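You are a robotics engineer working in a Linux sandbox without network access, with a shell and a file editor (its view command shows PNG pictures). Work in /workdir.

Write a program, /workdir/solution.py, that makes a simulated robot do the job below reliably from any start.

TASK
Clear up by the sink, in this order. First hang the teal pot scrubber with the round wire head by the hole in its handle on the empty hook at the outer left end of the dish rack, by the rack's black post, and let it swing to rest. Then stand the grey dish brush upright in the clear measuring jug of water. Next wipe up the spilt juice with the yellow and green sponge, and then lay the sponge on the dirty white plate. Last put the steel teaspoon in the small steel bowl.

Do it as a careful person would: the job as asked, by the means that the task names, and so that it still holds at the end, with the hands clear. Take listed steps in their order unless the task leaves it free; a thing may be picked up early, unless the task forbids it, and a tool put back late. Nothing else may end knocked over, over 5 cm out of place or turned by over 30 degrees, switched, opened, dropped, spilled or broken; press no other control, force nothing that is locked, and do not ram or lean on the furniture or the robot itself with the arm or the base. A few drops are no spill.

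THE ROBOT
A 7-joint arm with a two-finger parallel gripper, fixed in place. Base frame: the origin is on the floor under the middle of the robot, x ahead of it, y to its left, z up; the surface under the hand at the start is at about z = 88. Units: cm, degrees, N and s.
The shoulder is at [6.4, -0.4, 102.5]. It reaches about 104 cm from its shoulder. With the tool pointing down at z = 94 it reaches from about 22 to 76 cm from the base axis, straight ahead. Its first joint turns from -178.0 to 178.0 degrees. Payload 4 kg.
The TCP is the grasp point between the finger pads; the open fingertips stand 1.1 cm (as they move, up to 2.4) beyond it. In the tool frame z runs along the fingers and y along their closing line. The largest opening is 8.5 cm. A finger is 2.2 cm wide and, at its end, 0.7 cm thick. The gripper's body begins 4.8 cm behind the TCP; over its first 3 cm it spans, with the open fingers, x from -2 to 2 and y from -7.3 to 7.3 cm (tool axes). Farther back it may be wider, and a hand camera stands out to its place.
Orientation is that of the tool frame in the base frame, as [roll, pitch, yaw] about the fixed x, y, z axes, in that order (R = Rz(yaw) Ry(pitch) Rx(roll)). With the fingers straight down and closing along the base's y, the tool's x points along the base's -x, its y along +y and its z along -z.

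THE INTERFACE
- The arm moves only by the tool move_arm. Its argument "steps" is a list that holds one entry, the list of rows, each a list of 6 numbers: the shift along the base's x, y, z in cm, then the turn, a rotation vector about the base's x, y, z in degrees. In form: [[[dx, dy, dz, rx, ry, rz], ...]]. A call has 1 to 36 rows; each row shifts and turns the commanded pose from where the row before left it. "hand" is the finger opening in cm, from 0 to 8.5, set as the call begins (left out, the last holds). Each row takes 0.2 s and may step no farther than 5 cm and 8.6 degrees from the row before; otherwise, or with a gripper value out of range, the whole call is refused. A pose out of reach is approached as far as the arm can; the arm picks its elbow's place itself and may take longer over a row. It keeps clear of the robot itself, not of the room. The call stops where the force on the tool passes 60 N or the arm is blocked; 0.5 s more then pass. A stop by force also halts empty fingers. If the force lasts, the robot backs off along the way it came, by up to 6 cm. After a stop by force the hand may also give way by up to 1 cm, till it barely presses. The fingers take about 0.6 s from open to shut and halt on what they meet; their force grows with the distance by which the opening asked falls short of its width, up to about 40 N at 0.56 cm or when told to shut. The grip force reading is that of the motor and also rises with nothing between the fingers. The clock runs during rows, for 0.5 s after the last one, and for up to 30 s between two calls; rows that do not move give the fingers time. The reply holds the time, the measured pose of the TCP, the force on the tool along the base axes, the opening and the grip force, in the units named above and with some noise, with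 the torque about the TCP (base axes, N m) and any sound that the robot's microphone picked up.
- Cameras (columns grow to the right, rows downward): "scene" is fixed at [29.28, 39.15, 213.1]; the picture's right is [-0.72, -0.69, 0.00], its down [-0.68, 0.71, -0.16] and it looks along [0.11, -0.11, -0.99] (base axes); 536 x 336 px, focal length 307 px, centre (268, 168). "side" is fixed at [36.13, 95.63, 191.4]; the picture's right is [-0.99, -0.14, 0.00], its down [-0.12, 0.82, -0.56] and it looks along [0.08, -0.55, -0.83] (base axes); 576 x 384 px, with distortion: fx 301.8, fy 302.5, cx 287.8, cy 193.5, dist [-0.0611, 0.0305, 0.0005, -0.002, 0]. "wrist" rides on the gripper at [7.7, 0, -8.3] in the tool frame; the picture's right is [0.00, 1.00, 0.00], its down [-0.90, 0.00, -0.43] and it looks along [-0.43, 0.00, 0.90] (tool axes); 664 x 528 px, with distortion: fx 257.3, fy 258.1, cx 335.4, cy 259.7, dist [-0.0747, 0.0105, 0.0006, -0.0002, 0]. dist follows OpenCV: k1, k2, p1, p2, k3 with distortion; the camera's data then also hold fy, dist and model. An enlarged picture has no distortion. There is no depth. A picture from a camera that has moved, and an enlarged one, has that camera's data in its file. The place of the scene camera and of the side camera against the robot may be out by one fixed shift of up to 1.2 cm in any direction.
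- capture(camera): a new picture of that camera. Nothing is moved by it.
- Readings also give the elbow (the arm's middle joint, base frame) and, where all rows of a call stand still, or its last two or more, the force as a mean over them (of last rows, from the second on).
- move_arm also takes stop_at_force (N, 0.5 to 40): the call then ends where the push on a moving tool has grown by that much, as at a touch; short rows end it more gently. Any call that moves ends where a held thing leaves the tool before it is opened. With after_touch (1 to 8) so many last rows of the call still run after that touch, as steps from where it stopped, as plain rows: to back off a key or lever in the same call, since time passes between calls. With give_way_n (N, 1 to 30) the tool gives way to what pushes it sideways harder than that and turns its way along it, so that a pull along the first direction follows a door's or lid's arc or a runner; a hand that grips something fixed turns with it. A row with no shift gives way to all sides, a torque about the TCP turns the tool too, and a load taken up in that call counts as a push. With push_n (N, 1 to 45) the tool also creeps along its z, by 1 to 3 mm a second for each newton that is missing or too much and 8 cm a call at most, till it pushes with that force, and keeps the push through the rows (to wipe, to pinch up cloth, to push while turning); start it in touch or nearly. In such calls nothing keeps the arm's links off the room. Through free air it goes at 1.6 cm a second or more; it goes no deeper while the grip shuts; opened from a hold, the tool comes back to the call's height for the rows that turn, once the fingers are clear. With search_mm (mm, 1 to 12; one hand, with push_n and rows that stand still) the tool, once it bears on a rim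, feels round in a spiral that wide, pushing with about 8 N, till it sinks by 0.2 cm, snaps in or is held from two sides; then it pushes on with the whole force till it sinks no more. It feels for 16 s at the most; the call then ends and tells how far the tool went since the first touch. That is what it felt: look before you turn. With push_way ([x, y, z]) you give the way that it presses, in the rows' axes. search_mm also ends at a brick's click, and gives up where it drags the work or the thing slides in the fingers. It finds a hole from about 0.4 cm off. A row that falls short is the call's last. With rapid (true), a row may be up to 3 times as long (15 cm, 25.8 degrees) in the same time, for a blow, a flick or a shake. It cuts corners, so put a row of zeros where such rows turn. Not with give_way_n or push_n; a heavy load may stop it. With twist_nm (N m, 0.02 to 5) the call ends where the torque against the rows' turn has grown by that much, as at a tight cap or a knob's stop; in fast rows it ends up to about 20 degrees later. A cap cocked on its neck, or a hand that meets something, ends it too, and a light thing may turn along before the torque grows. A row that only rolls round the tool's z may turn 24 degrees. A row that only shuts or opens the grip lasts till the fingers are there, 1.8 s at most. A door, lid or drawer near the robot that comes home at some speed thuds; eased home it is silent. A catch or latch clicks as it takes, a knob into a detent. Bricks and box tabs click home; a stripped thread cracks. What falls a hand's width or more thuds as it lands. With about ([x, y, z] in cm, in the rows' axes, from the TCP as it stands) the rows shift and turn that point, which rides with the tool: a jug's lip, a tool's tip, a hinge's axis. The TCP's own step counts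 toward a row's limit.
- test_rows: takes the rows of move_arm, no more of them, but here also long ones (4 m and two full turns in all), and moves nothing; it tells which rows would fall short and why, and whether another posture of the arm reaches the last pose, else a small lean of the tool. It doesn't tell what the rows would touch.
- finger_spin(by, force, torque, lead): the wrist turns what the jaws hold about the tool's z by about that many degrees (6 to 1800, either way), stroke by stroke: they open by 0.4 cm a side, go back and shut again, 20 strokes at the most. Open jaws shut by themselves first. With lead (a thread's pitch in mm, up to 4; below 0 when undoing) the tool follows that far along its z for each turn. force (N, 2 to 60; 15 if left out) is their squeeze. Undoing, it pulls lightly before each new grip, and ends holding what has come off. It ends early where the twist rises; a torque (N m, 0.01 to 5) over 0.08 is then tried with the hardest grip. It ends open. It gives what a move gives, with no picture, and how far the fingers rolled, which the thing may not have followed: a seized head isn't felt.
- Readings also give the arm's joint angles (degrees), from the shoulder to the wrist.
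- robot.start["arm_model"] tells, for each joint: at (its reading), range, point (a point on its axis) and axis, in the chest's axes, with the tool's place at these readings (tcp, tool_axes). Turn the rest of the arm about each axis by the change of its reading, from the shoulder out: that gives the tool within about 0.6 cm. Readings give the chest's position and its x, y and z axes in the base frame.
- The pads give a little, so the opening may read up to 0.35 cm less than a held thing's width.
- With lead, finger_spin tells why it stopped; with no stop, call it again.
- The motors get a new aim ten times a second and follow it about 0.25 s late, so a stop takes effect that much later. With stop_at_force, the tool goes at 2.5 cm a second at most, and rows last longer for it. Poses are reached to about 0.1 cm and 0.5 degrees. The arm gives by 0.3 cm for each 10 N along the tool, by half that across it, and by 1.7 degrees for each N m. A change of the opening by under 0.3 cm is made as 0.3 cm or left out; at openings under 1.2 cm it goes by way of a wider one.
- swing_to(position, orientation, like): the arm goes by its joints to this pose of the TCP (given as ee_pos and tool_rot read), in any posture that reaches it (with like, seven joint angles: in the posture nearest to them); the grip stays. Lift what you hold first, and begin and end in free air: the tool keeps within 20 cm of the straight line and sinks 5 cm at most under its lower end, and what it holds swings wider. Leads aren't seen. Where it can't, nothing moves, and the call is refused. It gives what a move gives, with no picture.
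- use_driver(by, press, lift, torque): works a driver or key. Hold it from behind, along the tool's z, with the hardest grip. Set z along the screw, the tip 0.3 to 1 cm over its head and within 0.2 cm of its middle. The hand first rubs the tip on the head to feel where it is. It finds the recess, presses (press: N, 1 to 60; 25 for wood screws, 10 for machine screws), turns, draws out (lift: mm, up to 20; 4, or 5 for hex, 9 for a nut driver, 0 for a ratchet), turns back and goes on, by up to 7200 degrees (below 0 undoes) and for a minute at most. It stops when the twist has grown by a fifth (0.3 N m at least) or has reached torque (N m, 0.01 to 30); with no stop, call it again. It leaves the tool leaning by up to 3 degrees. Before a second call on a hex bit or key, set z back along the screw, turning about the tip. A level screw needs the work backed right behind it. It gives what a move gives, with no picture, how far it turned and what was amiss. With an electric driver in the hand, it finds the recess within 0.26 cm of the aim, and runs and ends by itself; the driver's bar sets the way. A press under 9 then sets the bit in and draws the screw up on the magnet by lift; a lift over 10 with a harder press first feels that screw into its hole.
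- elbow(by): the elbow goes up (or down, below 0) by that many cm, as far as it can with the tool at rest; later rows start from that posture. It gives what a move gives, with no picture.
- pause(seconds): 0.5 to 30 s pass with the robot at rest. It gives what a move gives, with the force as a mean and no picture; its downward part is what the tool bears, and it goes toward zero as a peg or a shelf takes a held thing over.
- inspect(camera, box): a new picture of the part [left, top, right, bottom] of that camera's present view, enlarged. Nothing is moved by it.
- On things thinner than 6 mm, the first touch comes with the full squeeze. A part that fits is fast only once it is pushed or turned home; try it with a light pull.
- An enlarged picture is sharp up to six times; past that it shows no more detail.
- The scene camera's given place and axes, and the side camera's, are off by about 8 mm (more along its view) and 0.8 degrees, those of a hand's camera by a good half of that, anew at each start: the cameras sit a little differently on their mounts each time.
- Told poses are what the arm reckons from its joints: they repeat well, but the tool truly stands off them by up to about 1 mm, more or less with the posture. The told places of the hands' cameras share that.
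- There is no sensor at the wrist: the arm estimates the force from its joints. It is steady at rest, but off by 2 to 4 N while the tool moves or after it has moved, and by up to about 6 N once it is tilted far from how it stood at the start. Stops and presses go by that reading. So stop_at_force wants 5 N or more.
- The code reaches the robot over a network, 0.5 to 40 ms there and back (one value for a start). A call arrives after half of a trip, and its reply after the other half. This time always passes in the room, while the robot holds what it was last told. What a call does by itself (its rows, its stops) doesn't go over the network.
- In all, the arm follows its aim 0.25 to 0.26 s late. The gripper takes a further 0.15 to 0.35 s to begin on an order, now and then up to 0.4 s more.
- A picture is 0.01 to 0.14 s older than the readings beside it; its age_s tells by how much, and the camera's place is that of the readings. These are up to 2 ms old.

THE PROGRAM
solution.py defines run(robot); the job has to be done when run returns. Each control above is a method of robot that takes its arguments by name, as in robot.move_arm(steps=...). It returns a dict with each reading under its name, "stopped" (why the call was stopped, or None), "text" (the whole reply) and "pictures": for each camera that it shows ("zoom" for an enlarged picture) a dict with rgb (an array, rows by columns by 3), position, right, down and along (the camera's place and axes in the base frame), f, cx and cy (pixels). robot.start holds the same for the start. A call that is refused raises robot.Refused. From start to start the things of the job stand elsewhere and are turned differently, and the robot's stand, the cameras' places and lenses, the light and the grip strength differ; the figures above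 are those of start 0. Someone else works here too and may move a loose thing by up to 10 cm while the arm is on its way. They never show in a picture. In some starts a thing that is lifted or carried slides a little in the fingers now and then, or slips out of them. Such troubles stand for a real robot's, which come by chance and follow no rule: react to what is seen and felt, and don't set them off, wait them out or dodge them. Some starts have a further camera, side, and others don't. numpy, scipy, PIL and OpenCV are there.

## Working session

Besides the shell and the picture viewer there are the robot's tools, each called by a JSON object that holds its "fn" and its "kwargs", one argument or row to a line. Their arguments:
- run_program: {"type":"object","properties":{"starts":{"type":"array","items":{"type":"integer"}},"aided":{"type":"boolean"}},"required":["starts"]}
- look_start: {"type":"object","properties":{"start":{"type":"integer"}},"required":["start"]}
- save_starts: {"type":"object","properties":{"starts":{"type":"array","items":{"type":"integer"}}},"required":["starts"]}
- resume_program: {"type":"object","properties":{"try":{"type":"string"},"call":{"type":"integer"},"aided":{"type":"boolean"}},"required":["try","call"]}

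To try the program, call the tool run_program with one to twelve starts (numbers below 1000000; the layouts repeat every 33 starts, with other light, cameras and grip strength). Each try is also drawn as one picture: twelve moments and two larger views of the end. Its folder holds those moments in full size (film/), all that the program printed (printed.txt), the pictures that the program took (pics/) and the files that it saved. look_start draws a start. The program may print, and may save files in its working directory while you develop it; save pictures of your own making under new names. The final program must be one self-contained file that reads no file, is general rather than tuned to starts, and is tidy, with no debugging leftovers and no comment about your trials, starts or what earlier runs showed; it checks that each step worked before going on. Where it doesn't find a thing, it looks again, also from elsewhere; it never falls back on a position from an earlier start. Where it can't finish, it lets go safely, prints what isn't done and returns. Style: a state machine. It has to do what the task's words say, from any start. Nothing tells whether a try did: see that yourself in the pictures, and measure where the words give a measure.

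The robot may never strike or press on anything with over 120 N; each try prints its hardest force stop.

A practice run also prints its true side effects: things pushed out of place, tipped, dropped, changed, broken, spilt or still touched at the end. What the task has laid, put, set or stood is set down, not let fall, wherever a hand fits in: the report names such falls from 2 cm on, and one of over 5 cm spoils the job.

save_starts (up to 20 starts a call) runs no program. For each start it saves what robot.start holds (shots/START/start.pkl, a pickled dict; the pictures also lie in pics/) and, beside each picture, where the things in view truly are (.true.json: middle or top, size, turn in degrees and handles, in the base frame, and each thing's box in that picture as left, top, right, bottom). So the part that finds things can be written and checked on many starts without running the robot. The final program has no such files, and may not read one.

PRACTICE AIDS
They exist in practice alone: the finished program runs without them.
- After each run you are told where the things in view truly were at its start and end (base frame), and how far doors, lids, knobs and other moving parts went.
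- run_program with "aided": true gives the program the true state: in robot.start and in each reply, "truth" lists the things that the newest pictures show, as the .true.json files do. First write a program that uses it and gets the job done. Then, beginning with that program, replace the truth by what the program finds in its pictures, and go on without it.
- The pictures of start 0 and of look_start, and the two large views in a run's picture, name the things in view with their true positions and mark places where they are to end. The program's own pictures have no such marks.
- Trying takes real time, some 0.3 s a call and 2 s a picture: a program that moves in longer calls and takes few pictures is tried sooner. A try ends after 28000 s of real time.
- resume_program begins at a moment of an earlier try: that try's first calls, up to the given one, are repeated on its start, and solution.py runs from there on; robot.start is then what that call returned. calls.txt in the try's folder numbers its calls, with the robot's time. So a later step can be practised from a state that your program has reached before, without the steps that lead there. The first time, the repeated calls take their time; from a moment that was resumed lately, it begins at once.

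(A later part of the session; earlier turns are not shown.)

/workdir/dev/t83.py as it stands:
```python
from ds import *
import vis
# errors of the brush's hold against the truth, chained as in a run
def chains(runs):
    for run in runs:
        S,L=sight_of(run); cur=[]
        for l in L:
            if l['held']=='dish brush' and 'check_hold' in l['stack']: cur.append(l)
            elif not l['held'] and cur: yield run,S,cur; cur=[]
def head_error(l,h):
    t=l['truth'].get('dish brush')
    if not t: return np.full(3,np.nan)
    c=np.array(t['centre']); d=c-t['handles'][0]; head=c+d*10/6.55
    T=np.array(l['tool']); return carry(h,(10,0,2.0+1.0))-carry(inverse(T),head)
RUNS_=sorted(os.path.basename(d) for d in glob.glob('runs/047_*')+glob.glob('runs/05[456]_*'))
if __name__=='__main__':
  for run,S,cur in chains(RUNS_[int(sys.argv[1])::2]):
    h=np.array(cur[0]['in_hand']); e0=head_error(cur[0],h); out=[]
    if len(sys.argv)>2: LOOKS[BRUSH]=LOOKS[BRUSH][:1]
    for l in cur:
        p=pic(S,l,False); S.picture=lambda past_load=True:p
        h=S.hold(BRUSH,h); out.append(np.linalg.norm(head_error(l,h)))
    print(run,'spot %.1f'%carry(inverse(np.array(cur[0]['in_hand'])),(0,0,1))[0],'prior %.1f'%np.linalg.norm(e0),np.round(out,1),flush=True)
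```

```bash
cd /workdir; cat src/30_things.py src/38_looks.py
```

```text
# ---------------------------------------------------------------- the things and the ways to handle them

@dataclass(frozen=True, eq=False)
class Utensil:
    """A thing to be picked up. Its frame lies on the counter, with x toward its working end."""
    name: str
    balls: np.ndarray
    width: float             # where it is gripped
    widths: tuple            # finger openings at which it is held
    spots: tuple             # places along x to grip it, the best first
    tilts: tuple             # of the fingers toward the working end, the best first
    leans: tuple             # of the fingers to the side
    sides: tuple             # where the hand's camera is: 0 over the working end, 180 over the other
    other_spots: tuple = ()  # places that do for shifting it
    floor: float = 0.2       # the fingertips' gap to the counter
    squeeze: float = 0.0     # the opening asked for when gripping

    @property
    def opening(self):
        return min(self.width + 2.0, WIDE_OPEN)

    def is_held(self, reading):
        return self.widths[0] < reading["grip_width"] < self.widths[1] and reading["finger_force"] > 2

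    def balls_in(self, frame):
        return np.column_stack([carry(frame, self.balls[:, :3]), self.balls[:, 3]])

    def obstacle(self, frame):
        return Balls(self.balls_in(frame))

    def middle(self, spot):
        """The point on the thing's axis at this place along x."""
        return np.array([spot, 0, np.interp(spot, self.balls[:, 0], self.balls[:, 2])])

    def propped(self, slope):
        """The thing's frame, in that in which it lies flat, when it slopes down to its working end by so much."""
        end = self.balls[-1, 0] + self.balls[-1, 3] if slope > 0 else self.balls[0, 0] - self.balls[0, 3]
        return shift(end) @ turn(Y, slope) @ shift(-end)

    def grasps(self, any_hold=False):
        """Tool frames in the thing's frame and their costs; with any_hold, those that only serve to shift it."""
        choices = (self.spots, self.tilts, self.leans, self.sides)
        if any_hold:
            choices = (self.spots + self.other_spots, range(-60, 61, 15), range(-30, 31, 10), (0, 180))
        frames, costs, hand = [], [], hand_balls(self.width + 1)
        for spot, tilt, lean, side in lattice(*choices):
            frame, middle = turn(X, lean) @ turn(Y, -tilt) @ DOWN @ turn(Z, side), self.middle(spot)
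            corners = carry(frame, pad_corners(self.width + 1.5 * (lean != 0)))[:, 2]
            z = self.floor - min(corners.min(), carry(frame, pad_corners(self.width))[:, 2].min())
            x, y = frame[:2, 2] * (middle[2] - z) / frame[2, 2]
            frame = shift(spot - x, -y, z) @ frame
            higher_pad = self.floor + (self.width + 1.5) * np.sin(np.radians(abs(lean)))
            if ((lean in self.leans or higher_pad < middle[2] - 0.6)
                    and np.all(Balls(self.balls).gap(carry(frame, hand[:, :3])) > hand[:, 3] - 0.5)):
                frames.append(frame)
                costs.append(abs(spot - self.spots[0]) / 12 + abs(tilt - self.tilts[0]) / 60 + abs(lean) / 12)
        return np.array(frames), np.array(costs)


@dataclass(frozen=True, eq=False)
class Vessel:
    """A round thing that stands on the counter. Its frame lies on the counter under its middle, x toward any handle."""
    name: str
    radius: float
    height: float
    hollow: bool = False
    spout_to_handle: tuple = ()

    def obstacle(self, frame):
        levels = (COUNTER, COUNTER + self.height)
        parts = [Block(frame, (0, 0), self.radius, *levels, self.hollow)]
        if self.spout_to_handle:
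            parts.append(box(frame, self.spout_to_handle, (-1.5, 1.5), levels))
        return Several(parts)


SCRUBBER = Utensil("pot scrubber", np.vstack([along([(0, 0, 0.4, 1.15), (15, 0, 0.4, 1.2)], 2.2), (19.2, 0, 1.4, 3.5)]),
                   width=2.5, widths=(1.2, 3.2), floor=0.03,
                   spots=(9.3,), tilts=(0, -8, 8), leans=(0,), sides=(180,), other_spots=(5, 1.5, 12, 14.5))
BRUSH = Utensil("dish brush", along([(-11.7, 0, 0.6, 0.9), (-7, 0, 1.3, 1.25), (5, 0, 3, 1), (7.5, 0, 2.1, 2.1),
                                     (10, 0, 2, 2.5)], 2.7),
                width=2.5, widths=(0.9, 3.2),
                spots=(-6.5, -8.5), tilts=(45, 38, 52), leans=(0, -8, 8), sides=(0,), other_spots=(-3, 1, 4.5))
SPONGE = Utensil("sponge", lattice((-2.9, 0, 2.9), (-1.4, 1.4), (1.6,), (1.8,)),
                 width=6.0, widths=(3.0, 6.6), floor=0.9, squeeze=4.0,
                 spots=(0,), tilts=(0, 15, -15, 25, -25, 35, -35, 45, -45), leans=(0, -6, 6), sides=(0, 180))
SPOON = Utensil("teaspoon", np.vstack([along([(-6.5, 0, 0.15, 0.5), (-3.5, 0, 0.35, 0.5), (1.7, 0, 1.3, 0.4)], 1.5),
                                       (5, 0, 0.8, 1.7)]),
                width=0.8, widths=(0.15, 1.6), floor=-0.03,
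                spots=(-0.7, 0.5, -1.7), tilts=(0, 15, -15, 30), leans=(0,), sides=(0, 180), other_spots=(-3, 1.7))
JUG = Vessel("measuring jug", 6.0, 14.5, spout_to_handle=(-8.2, 10))
PLATE = Vessel("plate", 10.0, 2.0)
BEAKER = Vessel("beaker", 4.1, 16.2)
BOWL = Vessel("steel bowl", 7.0, 5.3, hollow=True)

HOOK_WIRE = np.array([(0, 0, 0), (0.9, 0, -0.79), (1.78, 0, -0.79), (2.48, 0, -0.16), (2.48, 0, 3.5)])
HOOK_ON_RACK = shift(14.8, 0.8, 29.3)
HOLE = shift(z=0.4)
ON_EDGE = shift(z=3.15) @ turn(X, 90)


def furniture(rack):
    """The dish rack and what is built round it. Its frame lies on the counter at the free end of its foot."""
    def part(xs, ys, zs):
        return box(rack, xs, ys, COUNTER + np.array(zs))

    return {"wall": part((27.5, 60), (-200, 200), (0, 150)),
            "cupboard": part((-7, 30), (-200, 200), (64, 150)),
            "tall cupboard": part((-200, 30), (-200, -64), (-COUNTER, 150)),
            "shelf": part((-1.5, 24), (-80, -0.6), (34, 64)),
            "foot": part((-1, 24), (-1, 1), (0, 3.0)),
            "post": part((20.8, 24), (-1, 1), (0, 57)),
            "boards": part((19, 30), (5, 46), (0, 36)),
            "bottle and kettle": part((12, 30), (35, 200), (0, 29)),
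            "hanging utensils": part((15.8, 24), (-70, -4.5), (13, 34)),
            "tap": part((-6.5, 24), (-39, -33), (0, 34))}


def worktop(rack):
    """The counter from its front edge to the wall, as far as the sink; by the sink it is less deep."""
    return Several([box(rack, (front, 27.5), (end, 100), (0, COUNTER)) for front, end in ((-45.7, -6.5), (-37, -16.5))])


def on_hook(hook, x, z, pitch, yaw=0.0):
    """The scrubber's frame with its hole at this place from the hook's tip, and its head swung out by pitch."""
    return hook @ shift(x, 0, z) @ turn(Z, yaw) @ turn(Y, 90 + pitch) @ turn(X, 180) @ inverse(HOLE)


def hanging_ways(hook):
    """Scrubber frames that lead its hole over the tip and down the wire, and their costs."""
    choices = lattice((20, 16, 12), (0, -8, 8))
    ways = [[on_hook(hook, -3, 1.1, pitch, yaw), on_hook(hook, -0.33, 0.1, pitch, yaw),
             on_hook(hook, 0.45, -0.39, pitch, yaw), on_hook(hook, 0.9, -0.7, pitch - 4, yaw),
             on_hook(hook, 1.3, -0.8, 8, yaw), on_hook(hook, 1.3, -1.25, 8, yaw)] for pitch, yaw in choices]
    return np.array(ways), (20 - choices[:, 0]) / 15 + np.abs(choices[:, 1]) / 15


def in_jug(jug, side, roll, offset, height, lean):
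    """The brush's frame, head down in the jug and leaning to a side."""
    return jug @ turn(Z, side) @ shift(offset, 0, height) @ turn(Y, 90 + lean) @ turn(X, roll) @ shift(-10, 0, -2)


def standing_ways(jug, bowl):
    """Brush frames from over the jug to leaning on its rim, away from the spout and the bowl, and their costs."""
    choices, ways = lattice(range(-105, 106, 35), range(0, 360, 30), (35, 20, 0)), []
    for side, roll, slant in choices:
        over = in_jug(jug, side, roll, 0, JUG.height + 7, 0)
        ways.append([over @ shift(10, 0, 2) @ turn(Y, -slant) @ shift(-10, 0, -2), over,
                     in_jug(jug, side, roll, 0, 5, 0), in_jug(jug, side, roll, -0.3, 3.0, 21)])
    toward_bowl = np.cos(np.radians(choices[:, 0] - heading(carry(inverse(jug), bowl[:3, 3])) + 30))
    return np.array(ways), np.abs(choices[:, 1] - 180) / 600 + (35 - choices[:, 2]) / 40 + (1 + toward_bowl) / 2


def in_bowl(bowl, side, roll=0.0, offset=3.0, slope=31):
    """The spoon's frame with its tip on the bowl's bottom and its handle over the rim."""
    return bowl @ turn(Z, side) @ shift(offset, 0, 0.8) @ turn(Y, slope) @ shift(-6.3, 0, -0.5) @ turn(X, roll)


def putting_ways(bowl):
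    """Spoon frames from over the bowl down into it, and their costs."""
    choices = lattice(range(0, 360, 15), range(-45, 46, 15), (0, 1))
    rests = np.array([in_bowl(bowl, side, roll, 3 - 1.5 * steep, 31 + 8 * steep) for side, roll, steep in choices])
    ways = np.stack([shift(z=rise) @ rests for rise in (BOWL.height + 2.5, 3, 0)], axis=1)
    return ways, np.abs(choices[:, 1]) / 150 + choices[:, 2] / 5


def leaning(head, level, play, rim, rolls):
    """Frames with a thing's head at a level within some play of the origin, and its handle on a rim (radius, z)."""
    x, y, side, roll = lattice(*[np.linspace(-play, play, 9)] * 2, range(0, 360, 6), rolls).T
    ahead = x * np.cos(np.radians(side)) + y * np.sin(np.radians(side))
    slope = np.degrees(np.arctan2(rim[1] - level, ahead + np.sqrt(np.abs(rim[0] ** 2 - x * x - y * y + ahead ** 2))))
    turns = Rotation.from_euler("ZYX", np.column_stack([side, slope, roll]), degrees=True).as_rotvec(degrees=True)
    return moves(np.column_stack([x, y, np.full_like(x, level), turns])[np.hypot(x, y) <= play]) @ inverse(pose(head))


def resting_frames(utensil):
    """The frames, in that of its vessel, in which a thing may come to rest there."""
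    if utensil is BRUSH:
        return leaning((10, 0, 2), 2.8, 3.0, (4.9, JUG.height), range(0, 360, 90))
    if utensil is SPOON:
        return leaning((6.3, 0, 0.6), 0.9, 5.2, (6.7, BOWL.height + 0.3), (0, 180))
    return moves(lattice(range(-4, 5), range(-4, 5), (0.6,), (0,), (0,), range(0, 180, 10)))


def laying_ways(spots, height=0.0, pitch=15):
    """Frames of a thing lying flat, from over the spots down onto them and turned every way, and their costs."""
    ways = [[shift(*spot[:2], COUNTER + height + rise) @ turn(Z, yaw) for rise in (9, 0)]
            for spot in spots for yaw in range(0, 360, pitch)]
    return np.array(ways), np.zeros(len(ways))


def shut_hands():
    """Tool frames, upright and slanting, whose shut fingertips reach down to the origin, and their costs."""
    choices = lattice(range(0, 360, 45), (0, 25, 45), range(0, 360, 90))
    choices, frames = choices[(choices[:, 1] > 0) | (choices[:, 0] < 90)], []
    for side, slant, roll in choices:
        frame = turn(Z, side) @ turn(Y, slant) @ DOWN @ turn(Z, roll)
        corners = carry(frame, pad_corners(0))
        frames.append(pose(-corners[corners[:, 2] < corners[:, 2].min() + 0.01].mean(axis=0)) @ frame)
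    return np.array(frames), choices[:, 1] / 60


def toppling_paths(sponge):
    """For either side, the frame that a sponge on its edge falls into and the fingertips' paths that tip it so."""
    middle = shift(*carry(sponge, SPONGE.middle(0))[:2], COUNTER) @ turn(Z, heading(sponge[:3, 2]))
    return [(side @ shift(-4.8) @ turn(Z, 90), [carry(side, [(5, 0, 14), (5, 0, 4.6), (-1.5, 0, 4.6), (-1.5, 0, 14)])])
            for side in (middle, middle @ turn(Z, 180))]


def dragging_paths(utensil, place):
    """For each direction, the frame that a thing is drawn to and the paths of fingertips from behind its axis."""
    spots = carry(place, lattice(utensil.spots[:1] + utensil.other_spots, (0,), (0,)))
    return [(pose(6 * pull) @ place, [spot + np.outer((-2.2, -2.2, 5, 5), pull) + np.outer((8, 0, 0, 8), Z)
                                      for spot in spots]) for pull in circle(1, count=12)]


def wiping_ways(spill, plate):
    """Sponge frames for strokes to and fro in two lanes that cover the spill's points; nearness to the plate costs."""
    ways = []
    for yaw in range(0, 360, 15):
        axes = shift(*spill.mean(axis=0)) @ turn(Z, yaw)
        local = carry(inverse(axes), spill)[:, :2]
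        middle, half = (local.max(axis=0) + local.min(axis=0)) / 2, np.ptp(local, axis=0) / 2
        lane, stroke = max(half[0] - 3, 0.5), max(half[1] + 0.5, 3)
        ways.append([axes @ shift(*middle) @ shift(x * lane, y * stroke, z)
                     for x, y, z in ((0, 0, 9), (0, 0, 0), (-1, -1, 0), (-1, 1, 0), (1, 1, 0), (1, -1, 0))])
    reach = np.linalg.norm(carry(np.array(ways), SPONGE.balls[:, :3]) - plate[:3, 3], axis=-1).min(axis=(1, 2))
    return np.array(ways), np.maximum(PLATE.radius + 5 - reach, 0) ** 2 / 6


def views(point, distances, holding):
    """Tool frames from which the hand's camera sees a point clear of the fingers, and their costs."""
    choices = lattice(range(0, 360, 45), range(-135, 136, 45), (0, 20, 40), distances)
    choices = choices[(choices[:, 2] > 0) | (choices[:, 0] == 0)]
    aim = turn(X, -24) @ turn(Y, -18) if holding else turn(X, -10)
    frames = [shift(*point) @ turn(Z, azimuth) @ turn(Y, -slant) @ DOWN
              @ turn(Z, 90 + roll + 180 * (slant == 0 == roll)) @ shift(z=-distance) @ aim @ inverse(CAMERA)
              for azimuth, roll, slant, distance in choices]
    return np.array(frames)[:, None], choices[:, 2] / 50 + np.abs(choices[:, 3] - distances[0]) / 30


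# ---------------------------------------------------------------- how the things look

def lying(looks, surround):
    """The looks of a thing on the counter, with bare counter along a line on either side of it."""
    points = np.insert(along(surround, 1.5), 2, 0, axis=1)
    bare = [(Colour.BARE, points * (1, side, 1)) for side in (1, -1)]
    return [replace(look, colours=[*look.colours, *bare]) for look in looks]


def either_way_up(look, tail, head):
    """A look, and the same rolled over about the line from tail to head."""
    over = look.moved(pose(tail) @ turn(unit(np.subtract(head, tail)), 180) @ inverse(pose(tail)))
    return look, replace(over, odds=0.85)


def spoon_bowl(size, z):
    return circle(size, z, 24) * (2.3, 1.45, 1) + (4.8, 0, 0)


def sponge_face(colour, odds):
    return Look([mirrored(line([(-4.2, 3.15, 3.1), (4.2, 3.15, 3.1)], 0.7)),
                 np.vstack([line([(x, -2.7, 3.1), (x, 2.7, 3.1)], 0.7) for x in (-4.65, 4.65)])],
                [(colour, lattice((-3.9, -1.3, 1.3, 3.9), (-2.4, 0, 2.4), (3.2,)))], odds=odds)


PADS = Look([mirrored(np.vstack([
    line([(1.06, 4.88, 0.84), (1.06, 4.33, 0.84)], 0.15), line([(0.66, 4.28, 1.09), (-0.78, 4.28, 1.09)], 0.25),
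    line([(-1.08, 4.28, 0.8), (-1.08, 4.28, -2.63)], 0.3),
    line([(1.06, 4.98, 0.7), (1.06, 4.98, -2.63), (1.06, 4.45, -2.63), (1.06, 4.45, 0.7)], 0.25)]))], flat=False)
FOOT, POST = line([(0, 0, 1.7, 1.05), (20, 0, 1.7, 1.05)], 0.8), line([(21.9, 0, 5, 0.9), (21.9, 0, 15, 0.9)], 0.8)
RACK = Look([FOOT, POST], [(Colour.BLACK, along([(0, 0, 2), (21, 0, 2)], 1.5)),
                           (Colour.BLACK, along([(21.9, 0, 4), (21.9, 0, 15)], 1))], flat=False)
SINK_BY_RACK = Look(
    [FOOT, line([(-28.2, -53, 0), (-28.2, -18, 0)], 2), line([(-27, -17, 0), (6, -17, 0)], 2)],
    [RACK.colours[0], (Colour.STEEL, lattice(range(-25, 10, 8), range(-50, -19, 10), (0,))),
     (Colour.BARE, along([(-33, -50, 0), (-33, -12, 0), (-15, -12, 0)], 4)),
     (Colour.BARE, lattice(range(-40, -15, 6), range(-4, 10, 6), (0,)))], flat=False)
HOOK = Look([line(np.insert(HOOK_WIRE[part], 3, 0.14, axis=1), step)
             for part, step in (([0, 1], 0.15), ([1, 2, 3], 0.2), ([3, 4], 0.5))], flat=False)
SCRUBBER_LOOK = Look(
    [mirrored(line([(-0.6, 1.1, 0.4), (10, 1.37, 0.4), (13.5, 0.78, 0.4), (16, 0.78, 0.4)], 0.8)),
     np.vstack([line([(-1.15, -0.7, 0.4), (-1.15, 0.7, 0.4)], 0.3), ring(0.65, 0.6, 0, 12), ring(3.3, 1.2, 19.3, 8)])],
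    [(Colour.TEAL, mirrored(along([(1.2, 0.6, 0.6), (10, 0.8, 0.6), (14.5, 0.3, 0.6)], 1.5)))], crowded=0.6)
BRUSH_LOOK = Look(
    [*np.split(line([(-11.3, 0, 0.7, 1.05), (-7, 0, 1.3, 1.2), (-4, 0, 1.75, 1.15), (2, 0, 2.6, 0.85),
                     (6.5, 0, 3.1, 0.85)], 0.9), 2),
     np.vstack([ring(1.05, 0.7, -11.45, 12)[3:9], ring(0.4, 0.9, -11.4, 6), ring(2, 3, 10, 18)[np.r_[-6:6]]])],
    [(Colour.GREY, mirrored(along([(-10, 0.5, 1), (-4, 0.5, 1.8), (7, 0.25, 3)], 1.5)))], crowded=0.55)
BRUSH_ON_SIDE = Look(
    [*np.split(line([(-11.3, -0.1, 1.3, 0.95), (-6, 0.2, 1.1, 1.05), (0, 0.05, 0.9, 0.8), (4, -0.05, 0.7, 0.7),
                     (7.3, 0.3, 0.7, 0.75)], 0.9), 2),
     np.vstack([ring(0.95, 1.3, -11.8, 12)[3:9], ring(0.35, 1.7, -11.6, 6) + (0, 0.4, 0, 0, 0, 0, 0),
                line([(7.9, 0.5, 1.4), (8.7, -0.3, 2), (10, -0.65, 2.2), (11.3, -0.1, 2), (12, 0.8, 1.4)], 0.7)])],
    [(Colour.GREY, along([(-11, 0, 1.5), (7, 0.2, 1)], 0.8)),
     (Colour.GLINTING, lattice((9, 10, 11), (1.1, 1.9, 2.7), (3.2,)))], odds=1.5, crowded=0.55)
SPOON_LOOK = Look(
    [*np.split(mirrored(line([(-6.95, 0, 0.2), (-6.6, 0.42, 0.2), (-4, 0.45, 0.2), (-2, 0.37, 0.66), (0, 0.25, 1.08),
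                              (1.7, 0.18, 1.34)], 0.6)), 2), line(spoon_bowl(1, 1.05)[np.r_[-1:24]], np.inf)],
    [(Colour.DISTINCT, along([(-6.3, 0, 0.1), (-4, 0, 0.27), (-2, 0, 0.62), (1.7, 0, 1.3)], 0.7)),
     (Colour.GLINTING, spoon_bowl(0.65, 0.8)[::2])], crowded=0.6)
SPONGE_EDGE = Look(
    [line([(-4.2, 3.15, 2.45), (4.2, 3.15, 2.45)], 0.7),
     np.vstack([line([(-4.2, 3.1, z), (4.2, 3.1, z)], 0.7) for z in (0, 3.2)]
               + [line([(x, 2.9, 0.3), (x, 2.9, 2.9)], 0.4) for x in (-4.65, 4.65)])],
    [(Colour.YELLOW, lattice((-3.6, 0, 3.6), (3.15,), (0.6, 1.8))), (Colour.GREEN, lattice((-3, 0, 3), (3.15,), (2.8,))),
     (Colour.SPONGY, lattice((-3.6, 0, 3.6), (-2.4, -1), (0.4, 2.8)))], flat=False, tipped=True)
SPOUT_AND_HANDLE = mirrored(np.vstack([line([(-5.6, 2.3, 14.5), (-7.1, 0.2, 14.5)], 0.3),
                                       line([(6.6, 1, 14), (9.2, 1, 13.5)], 0.6)]))
WATER = (Colour.WATER, circle(3.5, 5, 12))
LOOKS = {
    SCRUBBER: lying(either_way_up(SCRUBBER_LOOK, (0, 0, 0.4), (19.3, 0, 1.55)), [(-2.5, 0), (-2, 2.5), (14, 2.5)]),
    BRUSH: lying([BRUSH_LOOK, BRUSH_ON_SIDE, BRUSH_ON_SIDE.moved(np.diag([1, -1, 1, 1]))],
                 [(-14, 0), (-12.5, 1.9), (-9, 2.2), (-6, 2.8), (6, 3.2)]),
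    SPOON: lying(either_way_up(SPOON_LOOK, (-7, 0, 0.65), (7, 0, 0.65)),
                 [(-8, 0), (-7, 1.3), (1, 1.5), (5, 2.6), (8.5, 0)]),
    SPONGE: [sponge_face(Colour.GREEN, 1), sponge_face(Colour.YELLOW, 0.8), SPONGE_EDGE.moved(ON_EDGE)],
    JUG: [Look([ring(5.85, 14.5)], [WATER], odds=0.6),
          Look([ring(5.85, 14.5)[np.r_[-20:20]], SPOUT_AND_HANDLE], [WATER])],
    PLATE: [Look([ring(10, 2)], [(Colour.WHITE, circle(8, 1.5, 16))])],
    BEAKER: [Look([ring(4, 16, count=32)], [(Colour.GREY, circle(2.8, 16, 12))])],
    BOWL: [Look([ring(7.45, 5.3, count=32), ring(6.7, 5.3, count=32)], [(Colour.STEEL, circle(5, 5.3, 16))])]}
YAWS = {SPONGE: range(0, 360, 10), JUG: [0], PLATE: [0], BEAKER: [0], BOWL: [0]}
ENOUGH = {SCRUBBER: 0.25, BRUSH: 0.25, SPONGE: 0.4, SPOON: 0.18, JUG: 0.42, PLATE: 0.35, BOWL: 0.35}
PLAIN = {SCRUBBER: 0.3, BRUSH: 0.3, SPONGE: 0.45, SPOON: 0.33, JUG: 0.55, PLATE: 0.42, BEAKER: 0.5, BOWL: 0.52}
STILL_THERE = {SCRUBBER: 0.35, BRUSH: 0.2, SPONGE: 0.24, SPOON: 0.12, JUG: 0.25, PLATE: 0.21, BOWL: 0.21}
AT_REST = {BRUSH: 0.2, SPONGE: 0.4, SPOON: 0.28}
IN_HAND = {SCRUBBER: 0.45, BRUSH: 0.2}
MARGINS = {SCRUBBER: (Colour.TEAL, [lattice((-2, -3, -4), (-0.6, 0.6), (0.4,)),
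                                    lattice(range(0, 13, 2), (-1.9, 1.9), (0.4,))]),
           BRUSH: (Colour.GREY, [lattice((13.5, 15, 17), (-0.6, 0.6), (3,)), lattice((-13.5, -15), (-0.5, 0.5), (0.5,)),
                                 mirrored(along([(-10, 1.8, 0.9), (6, 1.6, 3)], 2))])}
PLAY = {SCRUBBER: (0.5, 0.08, 0.2, 1, 4, 1), BRUSH: (0.7, 0.1, 0.3, 5, 20, 2)}


def unlike(thing):
    """Those looks of a thing that differ too much to be found by way of one another."""
    return LOOKS[thing] if thing is SPONGE else LOOKS[thing][:1]
```

```bash
cd /workdir; cat src/35_pictures.py; cat dev/header.py src/10_geometry.py
```

```text
# ---------------------------------------------------------------- pictures

TONE = np.array([(1 / 3, 1, -0.5), (1 / 3, 0, 1), (1 / 3, -1, -0.5)], np.float32)


class Colour(Enum):
    """The mean and the tolerance of brightness, warmth and greenness, as logarithms against the counter."""
    BARE = (-0.15, 0, 0), (0.7, 0.1, 0.06)
    TEAL = (-0.25, -0.55, 0.18), (0.9, 0.3, 0.14)
    GREY = (-0.35, -0.14, -0.02), (0.7, 0.085, 0.06)
    GREEN = (-0.87, -0.23, 0.36), (0.9, 0.25, 0.2)
    YELLOW = (-0.25, 0.64, 0.22), (0.9, 0.25, 0.12)
    WHITE = (0.15, -0.09, -0.01), (0.45, 0.08, 0.06)
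    WATER = (-0.25, -0.08, 0.01), (0.6, 0.08, 0.06)
    STEEL = (-1.05, 0.02, 0), (0.75, 0.2, 0.08)
    BLACK = (-1.6, -0.05, 0), (0.7, 0.3, 0.15)
    JUICE = (-0.2, 0.4, 0.03), (0.7, 0.24, 0.08)
    DISTINCT = "whatever is lighter or darker than its surroundings"
    SPONGY = "yellow or green"
    GLINTING = "whatever has fine edges that run every way, as bristles or the reflections in a spoon"


def slopes(image):
    """The squares and the product of a picture's slopes along its rows and columns."""
    image = cv2.GaussianBlur(image, (0, 0), 0.8)
    du, dv = cv2.Sobel(image, -1, 1, 0), cv2.Sobel(image, -1, 0, 1)
    return (du * du).sum(axis=2), (dv * dv).sum(axis=2), (du * dv).sum(axis=2)


def edge_field(image):
    """The direction of the edge at each pixel, as the cosine and sine of its double; 0 where there is no edge."""
    uu, vv, uv = slopes(image)
    strength = uu + vv
    grain = 6 * np.percentile(strength, 35) + 0.1
    sharp = np.dstack([vv - uu, -2 * uv]) / (cv2.dilate(strength, np.ones((3, 3))) + grain)[..., None]
    return (0.6 * sharp + 1.1 * cv2.GaussianBlur(sharp, (0, 0), 2.0)).astype(np.float32)


def doubled(directions):
    u, v = directions[..., 0], directions[..., 1]
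    return np.stack([u * u - v * v, 2 * u * v], axis=-1) / (u * u + v * v + 1e-12)[..., None]


def line(corners, step=0.5):
    """An outline along a polyline: rows of a point, a direction and, for a rod, its radius (a fourth column)."""
    rows = along(corners, step)
    middles, directions = (rows[1:] + rows[:-1]) / 2, unit(np.diff(rows[:, :3], axis=0))
    if rows.shape[1] == 3:
        return np.column_stack([middles, directions, np.zeros(len(middles))])
    return np.vstack([np.column_stack([middles[:, :3], directions, side * middles[:, 3]]) for side in (1, -1)])


def ring(radius, z, x=0.0, count=48):
    points = circle(radius, z, count, x)
    return line([*points, points[0]], np.inf)


def mirrored(rows):
    """Points or an outline, together with their image across the plane y = 0."""
    return np.vstack([rows, rows * (1, -1, 1, 1, -1, 1, 1)[:rows.shape[1]]])


@dataclass(frozen=True, eq=False)
class Look:
    """How a thing shows in a picture: outlines that all have to be there, and points of known colours."""
    outlines: list
    colours: list = ()
    flat: bool = True       # its outlines tell little when they are seen edge-on
    odds: float = 1.0
    crowded: float = 0.0    # the share of its score that it keeps where the counter round it is not bare
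    tipped: bool = False

    @property
    def middle(self):
        return np.vstack(self.outlines)[:, :3].mean(axis=0)

    @property
    def reach(self):
        return np.linalg.norm(np.vstack(self.outlines)[:, :3] - self.middle, axis=1).max()

    @property
    def alone(self):
        """The look without the counter round it."""
        return replace(self, colours=[pair for pair in self.colours if pair[0] is not Colour.BARE])

    def moved(self, frame):
        outlines = [np.hstack([carry(frame, rows[:, :3]), rows[:, 3:6] @ frame[:3, :3].T, rows[:, 6:]])
                    for rows in self.outlines]
        return replace(self, outlines=outlines, colours=[(colour, carry(frame, at)) for colour, at in self.colours])

    def score(self, fits, shares):
        """One score, up to about 1, from how well each outline fits and each colour is met."""
        edges = np.prod([np.clip(fit, 0, 1.2) + 0.05 for fit in fits], axis=0) ** (1 / len(fits))
        own, around = (np.prod([0.2 + 0.8 * share for (colour, _), share in zip(self.colours, shares)
                                if (colour is Colour.BARE) == bare], axis=0) for bare in (False, True))
        return self.odds * edges * own * np.maximum(around, self.crowded)


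class Picture:
    """A picture of the hand's camera, with the camera's true frame and a mask of what the hand hides."""

    def __init__(self, data, mounting, scale=1.0):
        told = pose(data["position"], np.column_stack([data["right"], data["down"], data["along"]]))
        self.tool = told @ inverse(CAMERA)
        self.frame = self.tool @ mounting
        self.place = self.frame[:3, 3]
        self.focal = scale * np.array([data["f"], data.get("fy", data["f"])])
        self.centre = scale * (np.array([data["cx"], data["cy"]]) + 0.5) - 0.5
        self.distortion = data.get("dist", np.zeros(5))
        rgb = cv2.resize(np.asarray(data["rgb"], np.float32), None, fx=scale, fy=scale, interpolation=cv2.INTER_AREA)
        self.light = np.log(rgb + 16)
        self.clear = np.ones(rgb.shape[:2], np.float32)
        self.glare = (rgb.max(axis=2) > 248).astype(np.float32)
        self.tone, self.worktop, self.layers = None, None, {}

    @cached_property
    def edges(self):
        return edge_field(self.light)

    def layer(self, colour):
        """How like this colour each pixel is, from 0 to 1."""
        if colour not in self.layers:
            self.layers[colour] = self.likeness(colour, self.focal[0] / (self.place[2] - COUNTER)).astype(np.float32)
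        return self.layers[colour]

    def likeness(self, colour, pixels_per_cm):
        if colour is Colour.DISTINCT:
            level, reach = np.clip(180 + 60 * self.tone[..., 0], 0, 255), int(np.clip(3 * pixels_per_cm, 5, 100))
            contrast = (level - cv2.medianBlur(level.astype(np.uint8), 2 * reach + 1)) ** 2
            return contrast / (contrast + 80)
        if colour is Colour.SPONGY:
            return np.maximum(self.layer(Colour.YELLOW), self.layer(Colour.GREEN))
        if colour is Colour.GLINTING:
            uu, vv, uv = (cv2.GaussianBlur(part, (0, 0), 0.35 * pixels_per_cm) for part in slopes(self.light))
            across = uu + vv - np.hypot(uu - vv, 2 * uv)
            return across / (across + 0.27)
        mean, tolerance = np.array(colour.value, np.float32)
        return 1 / (1 + np.sum(((self.tone - mean) / tolerance) ** 2, axis=2) ** 2)

    def project(self, points):
        local = (points - self.place) @ self.frame[:3, :3]
        x, y = np.clip(np.moveaxis(local[..., :2] / np.maximum(local[..., 2:], 1e-3), -1, 0), -2.5, 2.5)
        k1, k2, p1, p2, k3 = self.distortion
        r = x * x + y * y
        grown = 1 + r * (k1 + r * (k2 + r * k3)) + 2 * (p1 * y + p2 * x)
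        return (np.stack([x * grown + p2 * r, y * grown + p1 * r], axis=-1) * self.focal + self.centre).astype("f")

    @staticmethod
    def sample(layer, pixels):
        return cv2.remap(layer, pixels, None, cv2.INTER_LINEAR)

    def like(self, colour, points, pixels):
        """How like this colour the points are. Where the counter glares or has ended, nothing is seen to lie on it."""
        values = self.sample(self.layer(colour), pixels)
        if colour is Colour.BARE and self.worktop:
            values = np.maximum(values, 0.9 * np.maximum(self.sample(self.glare, pixels), self.worktop.gap(points) > 0))
        return values

    def hide(self, points):
        """Masks what lies behind the hull of these points."""
        cv2.fillConvexPoly(self.clear, cv2.convexHull(self.project(points).astype(np.int32)), 0.0)

    def mean(self, values, pixels):
        """For each row, the mean of the values that are in view; low where few are."""
        clear = self.sample(self.clear, pixels)
        return np.sum(0.92 * clear * values + 0.02, axis=1) / np.sum(0.92 * clear + 0.08, axis=1)

    def fit(self, frames, outline):
        """For each frame, how well edges run along an outline."""
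        points, directions = carry(frames, outline[:, :3]), outline[:, 3:6] @ np.swapaxes(frames[:, :3, :3], 1, 2)
        if outline[:, 6].any():
            points = points + outline[:, 6:] * unit(np.cross(directions, points - self.place))
        pixels = self.project(points)
        wanted = doubled(self.project(points + 0.05 * directions) - pixels)
        return self.mean(np.sum(self.sample(self.edges, pixels) * wanted, axis=-1), pixels)

    def share(self, frames, colour, points):
        """For each frame, how well its points have this colour."""
        points = carry(frames, points)
        pixels = self.project(points)
        return self.mean(self.like(colour, points, pixels), pixels)

    def in_view(self, frames, look):
        """For each frame, how fully a look shows: 1 where most of it is in view and it is not seen edge-on."""
        clear = self.sample(self.clear, self.project(carry(frames, np.vstack(look.outlines)[::3, :3]))).mean(axis=1)
        facing = np.sum(frames[:, :3, 2] * unit(carry(frames, look.middle) - self.place), axis=1) if look.flat else 1
        return np.minimum(clear / 0.7, 1) * np.minimum(facing ** 2 / 0.3, 1)

    def rate(self, frames, look):
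        """How well a thing at each of these frames fits the picture."""
        score = look.score([self.fit(frames, outline) for outline in look.outlines],
                           [self.share(frames, colour, points) for colour, points in look.colours])
        return score * self.in_view(frames, look)


def rating(look, pictures, power=3):
    """A function that rates frames by all the pictures; with a high power, the best of them counts most."""
    return lambda frames: np.linalg.norm([picture.rate(frames, look) for picture in pictures], power, axis=0)


def best(fits):
    """Of pairs of a frame and its score, the one that scores most."""
    return max(fits, key=lambda fit: fit[1])


class Plan:
    """A square of the counter as the pictures show it, in cells along the base's axes."""

    def __init__(self, pictures, middle, half, cell=0.5):
        self.pictures, self.cell = pictures, cell
        x, y = np.meshgrid(*(np.arange(-half, half, cell) + centre for centre in middle[:2]))
        self.points = np.dstack([x, y, np.full_like(x, COUNTER)])

    def merged(self, height, read, unseen):
        """The mean over the pictures of what read takes from each, on a level at this height."""
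        total, weight = 0.01 * unseen, 0.01
        for picture in self.pictures:
            pixels = picture.project(self.points + height * Z)
            clear = cv2.erode(picture.sample(picture.clear, pixels), np.ones((3, 3)))
            total, weight = total + clear * read(picture, pixels), weight + clear
        return (total / weight).astype(np.float32)

    def layer(self, colour, height=0.0, unseen=0.4):
        return self.merged(height, lambda picture, pixels: picture.like(colour, self.points, pixels), unseen)

    def edges(self, height):
        return self.merged(height, lambda picture, pixels: np.moveaxis(
            edge_field(picture.sample(picture.light, pixels)), 2, 0), 0.0)

    def gather(self, layer, points, weights=itertools.repeat(1)):
        """For each cell, the weighted mean of a layer over these points about it."""
        cells = np.rint(points[:, :2] / self.cell).astype(int)
        margin = np.abs(cells).max()
        windows = sliding_window_view(np.pad(layer, margin, mode="edge"), layer.shape)
        return sum(float(weight) * windows[y, x] for (x, y), weight in zip(cells + margin, weights)) / len(cells)

    def trace(self, edges, outline):
        """For each cell, how well the edges run along an outline about it."""
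        points = outline[:, :3] + outline[:, 6:] * np.cross(Z, outline[:, 3:6])
        return sum(self.gather(part, points, wanted) for part, wanted in zip(edges, doubled(outline[:, 3:5]).T))

    def likely(self, look, yaws, count, allowed=None):
        """The frames on the counter, or on its allowed cells, at which a look fits best, roughly and well apart."""
        edges = [self.edges(np.median(outline[:, 2])) for outline in look.outlines]
        layers = [self.layer(colour, points[:, 2].mean()) for colour, points in look.colours]
        scores, frames = [], []
        for turned in (look.moved(turn(Z, yaw)) for yaw in yaws):
            scores.append(look.score([0.1 + self.trace(*pair) for pair in zip(edges, turned.outlines)],
                                     [self.gather(layer, pair[1]) for layer, pair in zip(layers, turned.colours)]))
            if allowed is not None:
                scores[-1] *= np.maximum(2 * self.gather(allowed, np.vstack(turned.outlines)[::5]) - 1, 0)
        scores = np.array(scores)
        for _ in range(count):
            index, row, column = np.unravel_index(np.argmax(scores), scores.shape)
            frames.append(pose(self.points[row, column]) @ turn(Z, yaws[index]))
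            alike = np.abs(wrap(np.array(yaws) - yaws[index])) < 25
            scores[alike, max(row - 6, 0):row + 7, max(column - 6, 0):column + 7] = -1
        return frames

    def read(self, layer, points):
        """The values of a layer, with or without levels upward from the counter, at the cells of these points."""
        cells = (points - self.points[0, 0])[..., ::-1][..., -layer.ndim:] / self.cell
        return ndimage.map_coordinates(layer, np.moveaxis(cells, -1, 0), order=1, mode="nearest")
"""Clears up by the sink: hangs the pot scrubber, stands the dish brush in the jug, wipes up the juice,
lays the sponge on the plate and puts the teaspoon in the steel bowl.

Everything is found by fitting outlines and colours to pictures of the hand's camera. Lengths are in cm,
angles in degrees and frames are 4 x 4 matrices in the robot's base frame, unless something else is said.
"""
import itertools
from dataclasses import dataclass, replace
from enum import Enum, auto
from functools import cached_property

import cv2
import numpy as np
from numpy.lib.stride_tricks import sliding_window_view
from scipy import ndimage, optimize
from scipy.spatial.distance import cdist
from scipy.spatial.transform import Rotation

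COUNTER = 88.0
X, Y, Z = np.eye(3)


class Trouble(Exception):
    """A step did not work; the state machine decides how to go on."""


# ---------------------------------------------------------------- geometry

def unit(v):
    v = np.asarray(v, float)
    return v / np.maximum(np.linalg.norm(v, axis=-1, keepdims=True), 1e-9)


def pose(position=(0, 0, 0), axes=np.eye(3)):
    frame = np.eye(4)
    frame[:3, :3], frame[:3, 3] = axes, position
    return frame


def turn(axis, degrees):
    return pose(axes=Rotation.from_rotvec(np.asarray(axis, float) * degrees, degrees=True).as_matrix())


def shift(x=0.0, y=0.0, z=0.0):
    return pose((x, y, z))


def inverse(frame):
    return np.linalg.inv(frame)


def carry(frame, points):
    """The points of a frame (or of a stack of frames) in the outer axes."""
    points = np.asarray(points, float)
    if points.ndim == 1:
        return frame[..., :3, :3] @ points + frame[..., :3, 3]
    return points @ np.swapaxes(frame[..., :3, :3], -1, -2) + frame[..., None, :3, 3]


def heading(v):
    return float(np.degrees(np.arctan2(v[1], v[0])))


def wrap(degrees):
    return (degrees + 180) % 360 - 180


def between(a, b, share):
    """The frame so far along the straight way from a to b."""
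    swing = Rotation.from_matrix(b[:3, :3] @ a[:3, :3].T).as_rotvec()
    return pose(a[:3, 3] + share * (b[:3, 3] - a[:3, 3]),
                Rotation.from_rotvec(share * swing).as_matrix() @ a[:3, :3])


def apart(a, b):
    """Distance (cm) and angle (degrees) between two frames."""
    angle = Rotation.from_matrix(b[:3, :3] @ a[:3, :3].T).magnitude()
    return float(np.linalg.norm(b[:3, 3] - a[:3, 3])), float(np.degrees(angle))


def along(corners, step, weights=1.0):
    """The corners of a polyline, with points between them at most a step apart."""
    corners = np.asarray(corners, float)
    pieces = [np.linspace(a, b, int(np.linalg.norm((b - a) * weights) / step) + 1, endpoint=False)
              for a, b in zip(corners, corners[1:])]
    return np.vstack([*pieces, corners[-1]])


def circle(radius, z=0.0, count=60, x=0.0):
    angle = np.arange(count) * 2 * np.pi / count
    return np.column_stack([x + radius * np.cos(angle), radius * np.sin(angle), np.full(count, z)])


def lattice(*ranges):
    return np.array(list(itertools.product(*ranges)), float)


def moves(rows):
    """A stack of frames from rows of a shift and a rotation vector."""
    frames = np.tile(np.eye(4), (len(rows), 1, 1))
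    frames[:, :3, 3], frames[:, :3, :3] = rows[:, :3], Rotation.from_rotvec(rows[:, 3:], degrees=True).as_matrix()
    return frames


def refine(score, frame, spread, pivot=(0, 0, 0), count=120, rounds=10):
    """The best frame near this one and its score, found by narrowing a cloud of moves about a pivot."""
    random, middle, scatter = np.random.default_rng(0), np.zeros(6), np.diag(spread)
    found, most = frame, -np.inf
    for _ in range(rounds):
        rows = np.vstack([middle, middle + random.normal(size=(count, len(scatter))) @ scatter])
        frames = frame @ pose(pivot) @ moves(rows) @ inverse(pose(pivot))
        scores = score(frames)
        good = np.argsort(-scores)[:12]
        if scores[good[0]] > most:
            found, most = frames[good[0]], float(scores[good[0]])
        middle, scatter = rows[good].mean(axis=0), (rows[good] - middle) / np.sqrt(len(good))
    return found, most
```

```bash
cd /workdir/dev; export OMP_NUM_THREADS=1 OPENBLAS_NUM_THREADS=1; cat ds.py; (python t83.py 0 > /tmp/t83_0.txt 2>&1 & python t83.py 1 > /tmp/t83_1.txt 2>&1; wait); cat /tmp/t83_0.txt /tmp/t83_1.txt
```

```text
from vis import *
def entries(run):
    L=json.load(open(glob.glob(f'runs/{run}/log*.json')[0]))
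    fs=sorted(f for f in glob.glob(f'runs/{run}/pics/*.png') if not os.path.basename(f).startswith('000'))
    fs.sort(key=lambda f:int(os.path.basename(f).split('_')[0]))
    fs=fs[len(fs)-len(L):]
    for l,f in zip(L,fs): l['file']=f; l['run']=run; l['call']=int(os.path.basename(f).split('_')[0])
    return L
RUNS=sorted(os.path.basename(os.path.dirname(f)) for f in glob.glob('runs/*/log.json'))
PADS_=PADS.outlines[0]
_M={}
def mounting(run):
    if os.path.exists('dev/mount.pkl') and not _M: _M.update(pickle.load(open('dev/mount.pkl','rb')))
    s=int(run.split('start')[1]) if isinstance(run,str) else run
    if s not in _M:
        p=Picture(data(f'runs/{run}/pics/000_wrist') if isinstance(run,str) else shot(s),CAMERA)
        sc=lambda rows: p.fit(p.frame@shifts(rows)@inverse(CAMERA),PADS_)
        L=lattice(np.arange(-1.2,1.21,.1),np.arange(-1.2,1.21,.1),np.arange(-1.8,1.81,.15))
        _M[s]=inverse(p.tool)@p.frame@inverse(inverse(p.frame)@refine(lambda F:p.fit(F,PADS_),p.frame@shift(*L[np.argmax(sc(L))])@inverse(CAMERA),(.06,.06,.06,0,0,0))[0]@CAMERA); pickle.dump(_M,open('dev/mount.pkl','wb'))
    return _M[s]
NAMES={'pot scrubber':'pot scrubber','dish brush':'dish brush','sponge':'sponge','teaspoon':'teaspoon','measuring jug':'measuring jug','plate':'lunch plate','steel bowl':'steel bowl'}
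def true_frame(T,name):
    fr=lambda t,d=0,yaw=0: shift(*t['centre'][:2],COUNTER)@turn(Z,t['yaw']+yaw)@shift(d)
    if name=='rack':
        if 'can opener hook' in T:
            h=T['can opener hook']; return shift(*h['top'][:2],COUNTER)@turn(Z,h['yaw']+90)@shift(-16,-0.8)
        return fr(T['steel bowl'],0,90)@shift(-11.5,12.2) if 'steel bowl' in T else None
    t=T.get(NAMES[name])
    if t is None: return None
    if name=='sponge':
        cs=np.array(t['corners'])[:,:2]; L=max([cs[1]-cs[0],cs[2]-cs[1]],key=np.linalg.norm); return shift(*t['centre'][:2],COUNTER)@turn(Z,heading(L))
    if name=='pot scrubber': return fr(t,-10.65,90)
    return fr(t,-1.4 if name=='measuring jug' else 0)
def rectify(p,F,xs,ys,z,res,gamma=0.8,step=1,vertical=False):
    x=np.arange(*xs,res); y=np.arange(ys[1],ys[0],-res); XX,YY=np.meshgrid(x,y)
    zz=np.interp(XX,*z) if isinstance(z,tuple) else XX*0+z
    P=np.dstack([XX,zz,YY]) if vertical else np.dstack([XX,YY,zz])
    im=p.sample(canvas(p,1,gamma),p.project(carry(F,P)))
    for a in range(int(xs[0]),int(xs[1])+1):
        u=int((a-xs[0])/res)
        if a%step==0:
            cv2.putText(im,str(a),(u-5,10),0,.35,(0,0,255))
            for b in range(int(ys[0]),int(ys[1])+1):
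                if b%step==0: v=int((ys[1]-b)/res); cv2.circle(im,(u,v),1,(0,0,255),-1); cv2.putText(im,str(b),(0,v+3),0,.35,(0,0,255))
    return im
np.set_printoptions(precision=2,suppress=True,linewidth=200)
import time
THINGS=dict(scrubber=SCRUBBER,brush=BRUSH,sponge=SPONGE,spoon=SPOON,jug=JUG,plate=PLATE,bowl=BOWL)
BYNAME={t.name:t for t in THINGS.values()}
class FakeArm:
    opening=8.5
    load=property(lambda s: s.held.balls_in(s.in_hand) if s.held else ())
def sight_of(run):
    s=int(run.split('start')[1]); S=Sight.__new__(Sight); S.mounting=mounting(run); S.counter=S.worktop=None; S.arm=FakeArm(); S.arm.held=None
    sc=json.load(open(f'runs/{run}/pics/000_scene.json')); p,d=np.array(sc['position']),np.array(sc['along']); S.middle=p+d*(COUNTER-p[2])/d[2]
    L=entries(run); S.develop(data(L[0]['file'])); return S,L
def pic(S,l,past=True):
    S.arm.held=BYNAME.get(l['held']); S.arm.in_hand=np.array(l['in_hand']); S.arm.opening=l['opening']; S.arm.tool=np.array(l['tool'])
    return S.develop(data(l['file']),.5 if l['kind']=='zoom' else 1.,past)
def err(F,T,sym=360):
    if T is None or F is None: return None
    d=inverse(T)@F; a=(heading(d[:3,0])+sym/2)%sym-sym/2 if sym else 0
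    return np.r_[d[:2,3],a]
SYM={SPONGE:180,PLATE:0,BOWL:0}
UT={'hang':SCRUBBER,'stan':BRUSH,'wipe':SPONGE,'lay ':SPONGE,'put ':SPOON}; VE={'stan':JUG,'lay ':PLATE,'put ':BOWL}
047_start136 spot -9.5 prior 6.4 [0.7 0.7 0.6 0.6 0.7]
047_start138 spot 1.0 prior 0.2 [0.9 0.9 1.  0.6 0.2 0.9 0.8 1.4]
047_start138 spot -7.0 prior 0.9 [0.8 0.6 1.2 0.7 0.7]
047_start140 spot -6.9 prior 0.2 [1.7 1.5 0.7 0.6 0.5 0.7 1. ]
047_start142 spot -7.0 prior 1.0 [0.4]
047_start142 spot -7.0 prior 2.0 [2.  1.6 2.  0.9 2.5 1.9 1.8 1.2 1.5 1.4]
047_start144 spot -6.9 prior 0.2 [1.  1.3 0.8 1.  0.6 0.9]
047_start146 spot -7.0 prior 0.6 [0.8 0.4 0.7 1.  0.9 0.6 0.3]
054_start125 spot -5.0 prior 0.7 [1.4 1.6 1.4 0.9 1.7]
054_start125 spot -7.1 prior 0.3 [1.1 1.  0.6 1.7 0.7 1.5]
056_start125 spot -5.9 prior 0.6 [10.  11.4  9.5 11.  10.  10.6 10.5 10.3  9.4  8.7]
056_start125 spot -9.4 prior 0.3 [0.3 0.6 0.5 0.6 4.9 0.7 5.1 1.  2.8 2.9 0.6 0.5 0.4 4.  4.4 4.8 5.8 4.  1.4 0.9 0.4 0.4 0.5 0.6 0.7]
056_start125 spot -7.0 prior 0.4 [0.6 0.6 0.7 1.1 1.1 0.7 0.8]
047_start137 spot -7.0 prior 0.7 [0.9 0.7 0.8 0.7 1.  0.7 1. ]
047_start139 spot -7.0 prior 0.8 [1.3 0.7 0.7 0.8 1.1 0.7 0.9]
047_start141 spot -7.0 prior 0.3 [0.5 0.2 0.5 0.5 0.4 0.9 0.8]
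047_start143 spot -7.0 prior 0.5 [0.8 0.4 0.5 1.2 0.4 0.5 0.5 0.6 0.5]
047_start145 spot -9.3 prior 0.6 [0.6 0.3 0.7 0.8 0.3 0.2 0.4]
047_start147 spot -7.0 prior 0.4 [0.8 0.6 0.8 0.7 0.5 0.8]
054_start133 spot -7.0 prior 0.6 [1.1 1.3 0.7 0.7 0.7 1.6]
055_start133 spot -7.0 prior 0.7 [0.9 1.1 1.1 1.6 1.3 1.1]
056_start133 spot 5.5 prior 0.5 [1.3 1.1]
056_start133 spot -7.0 prior 0.6 [1.  1.  0.8 1.1 1.  0.9 0.8 0.9 1.1 0.7]
```

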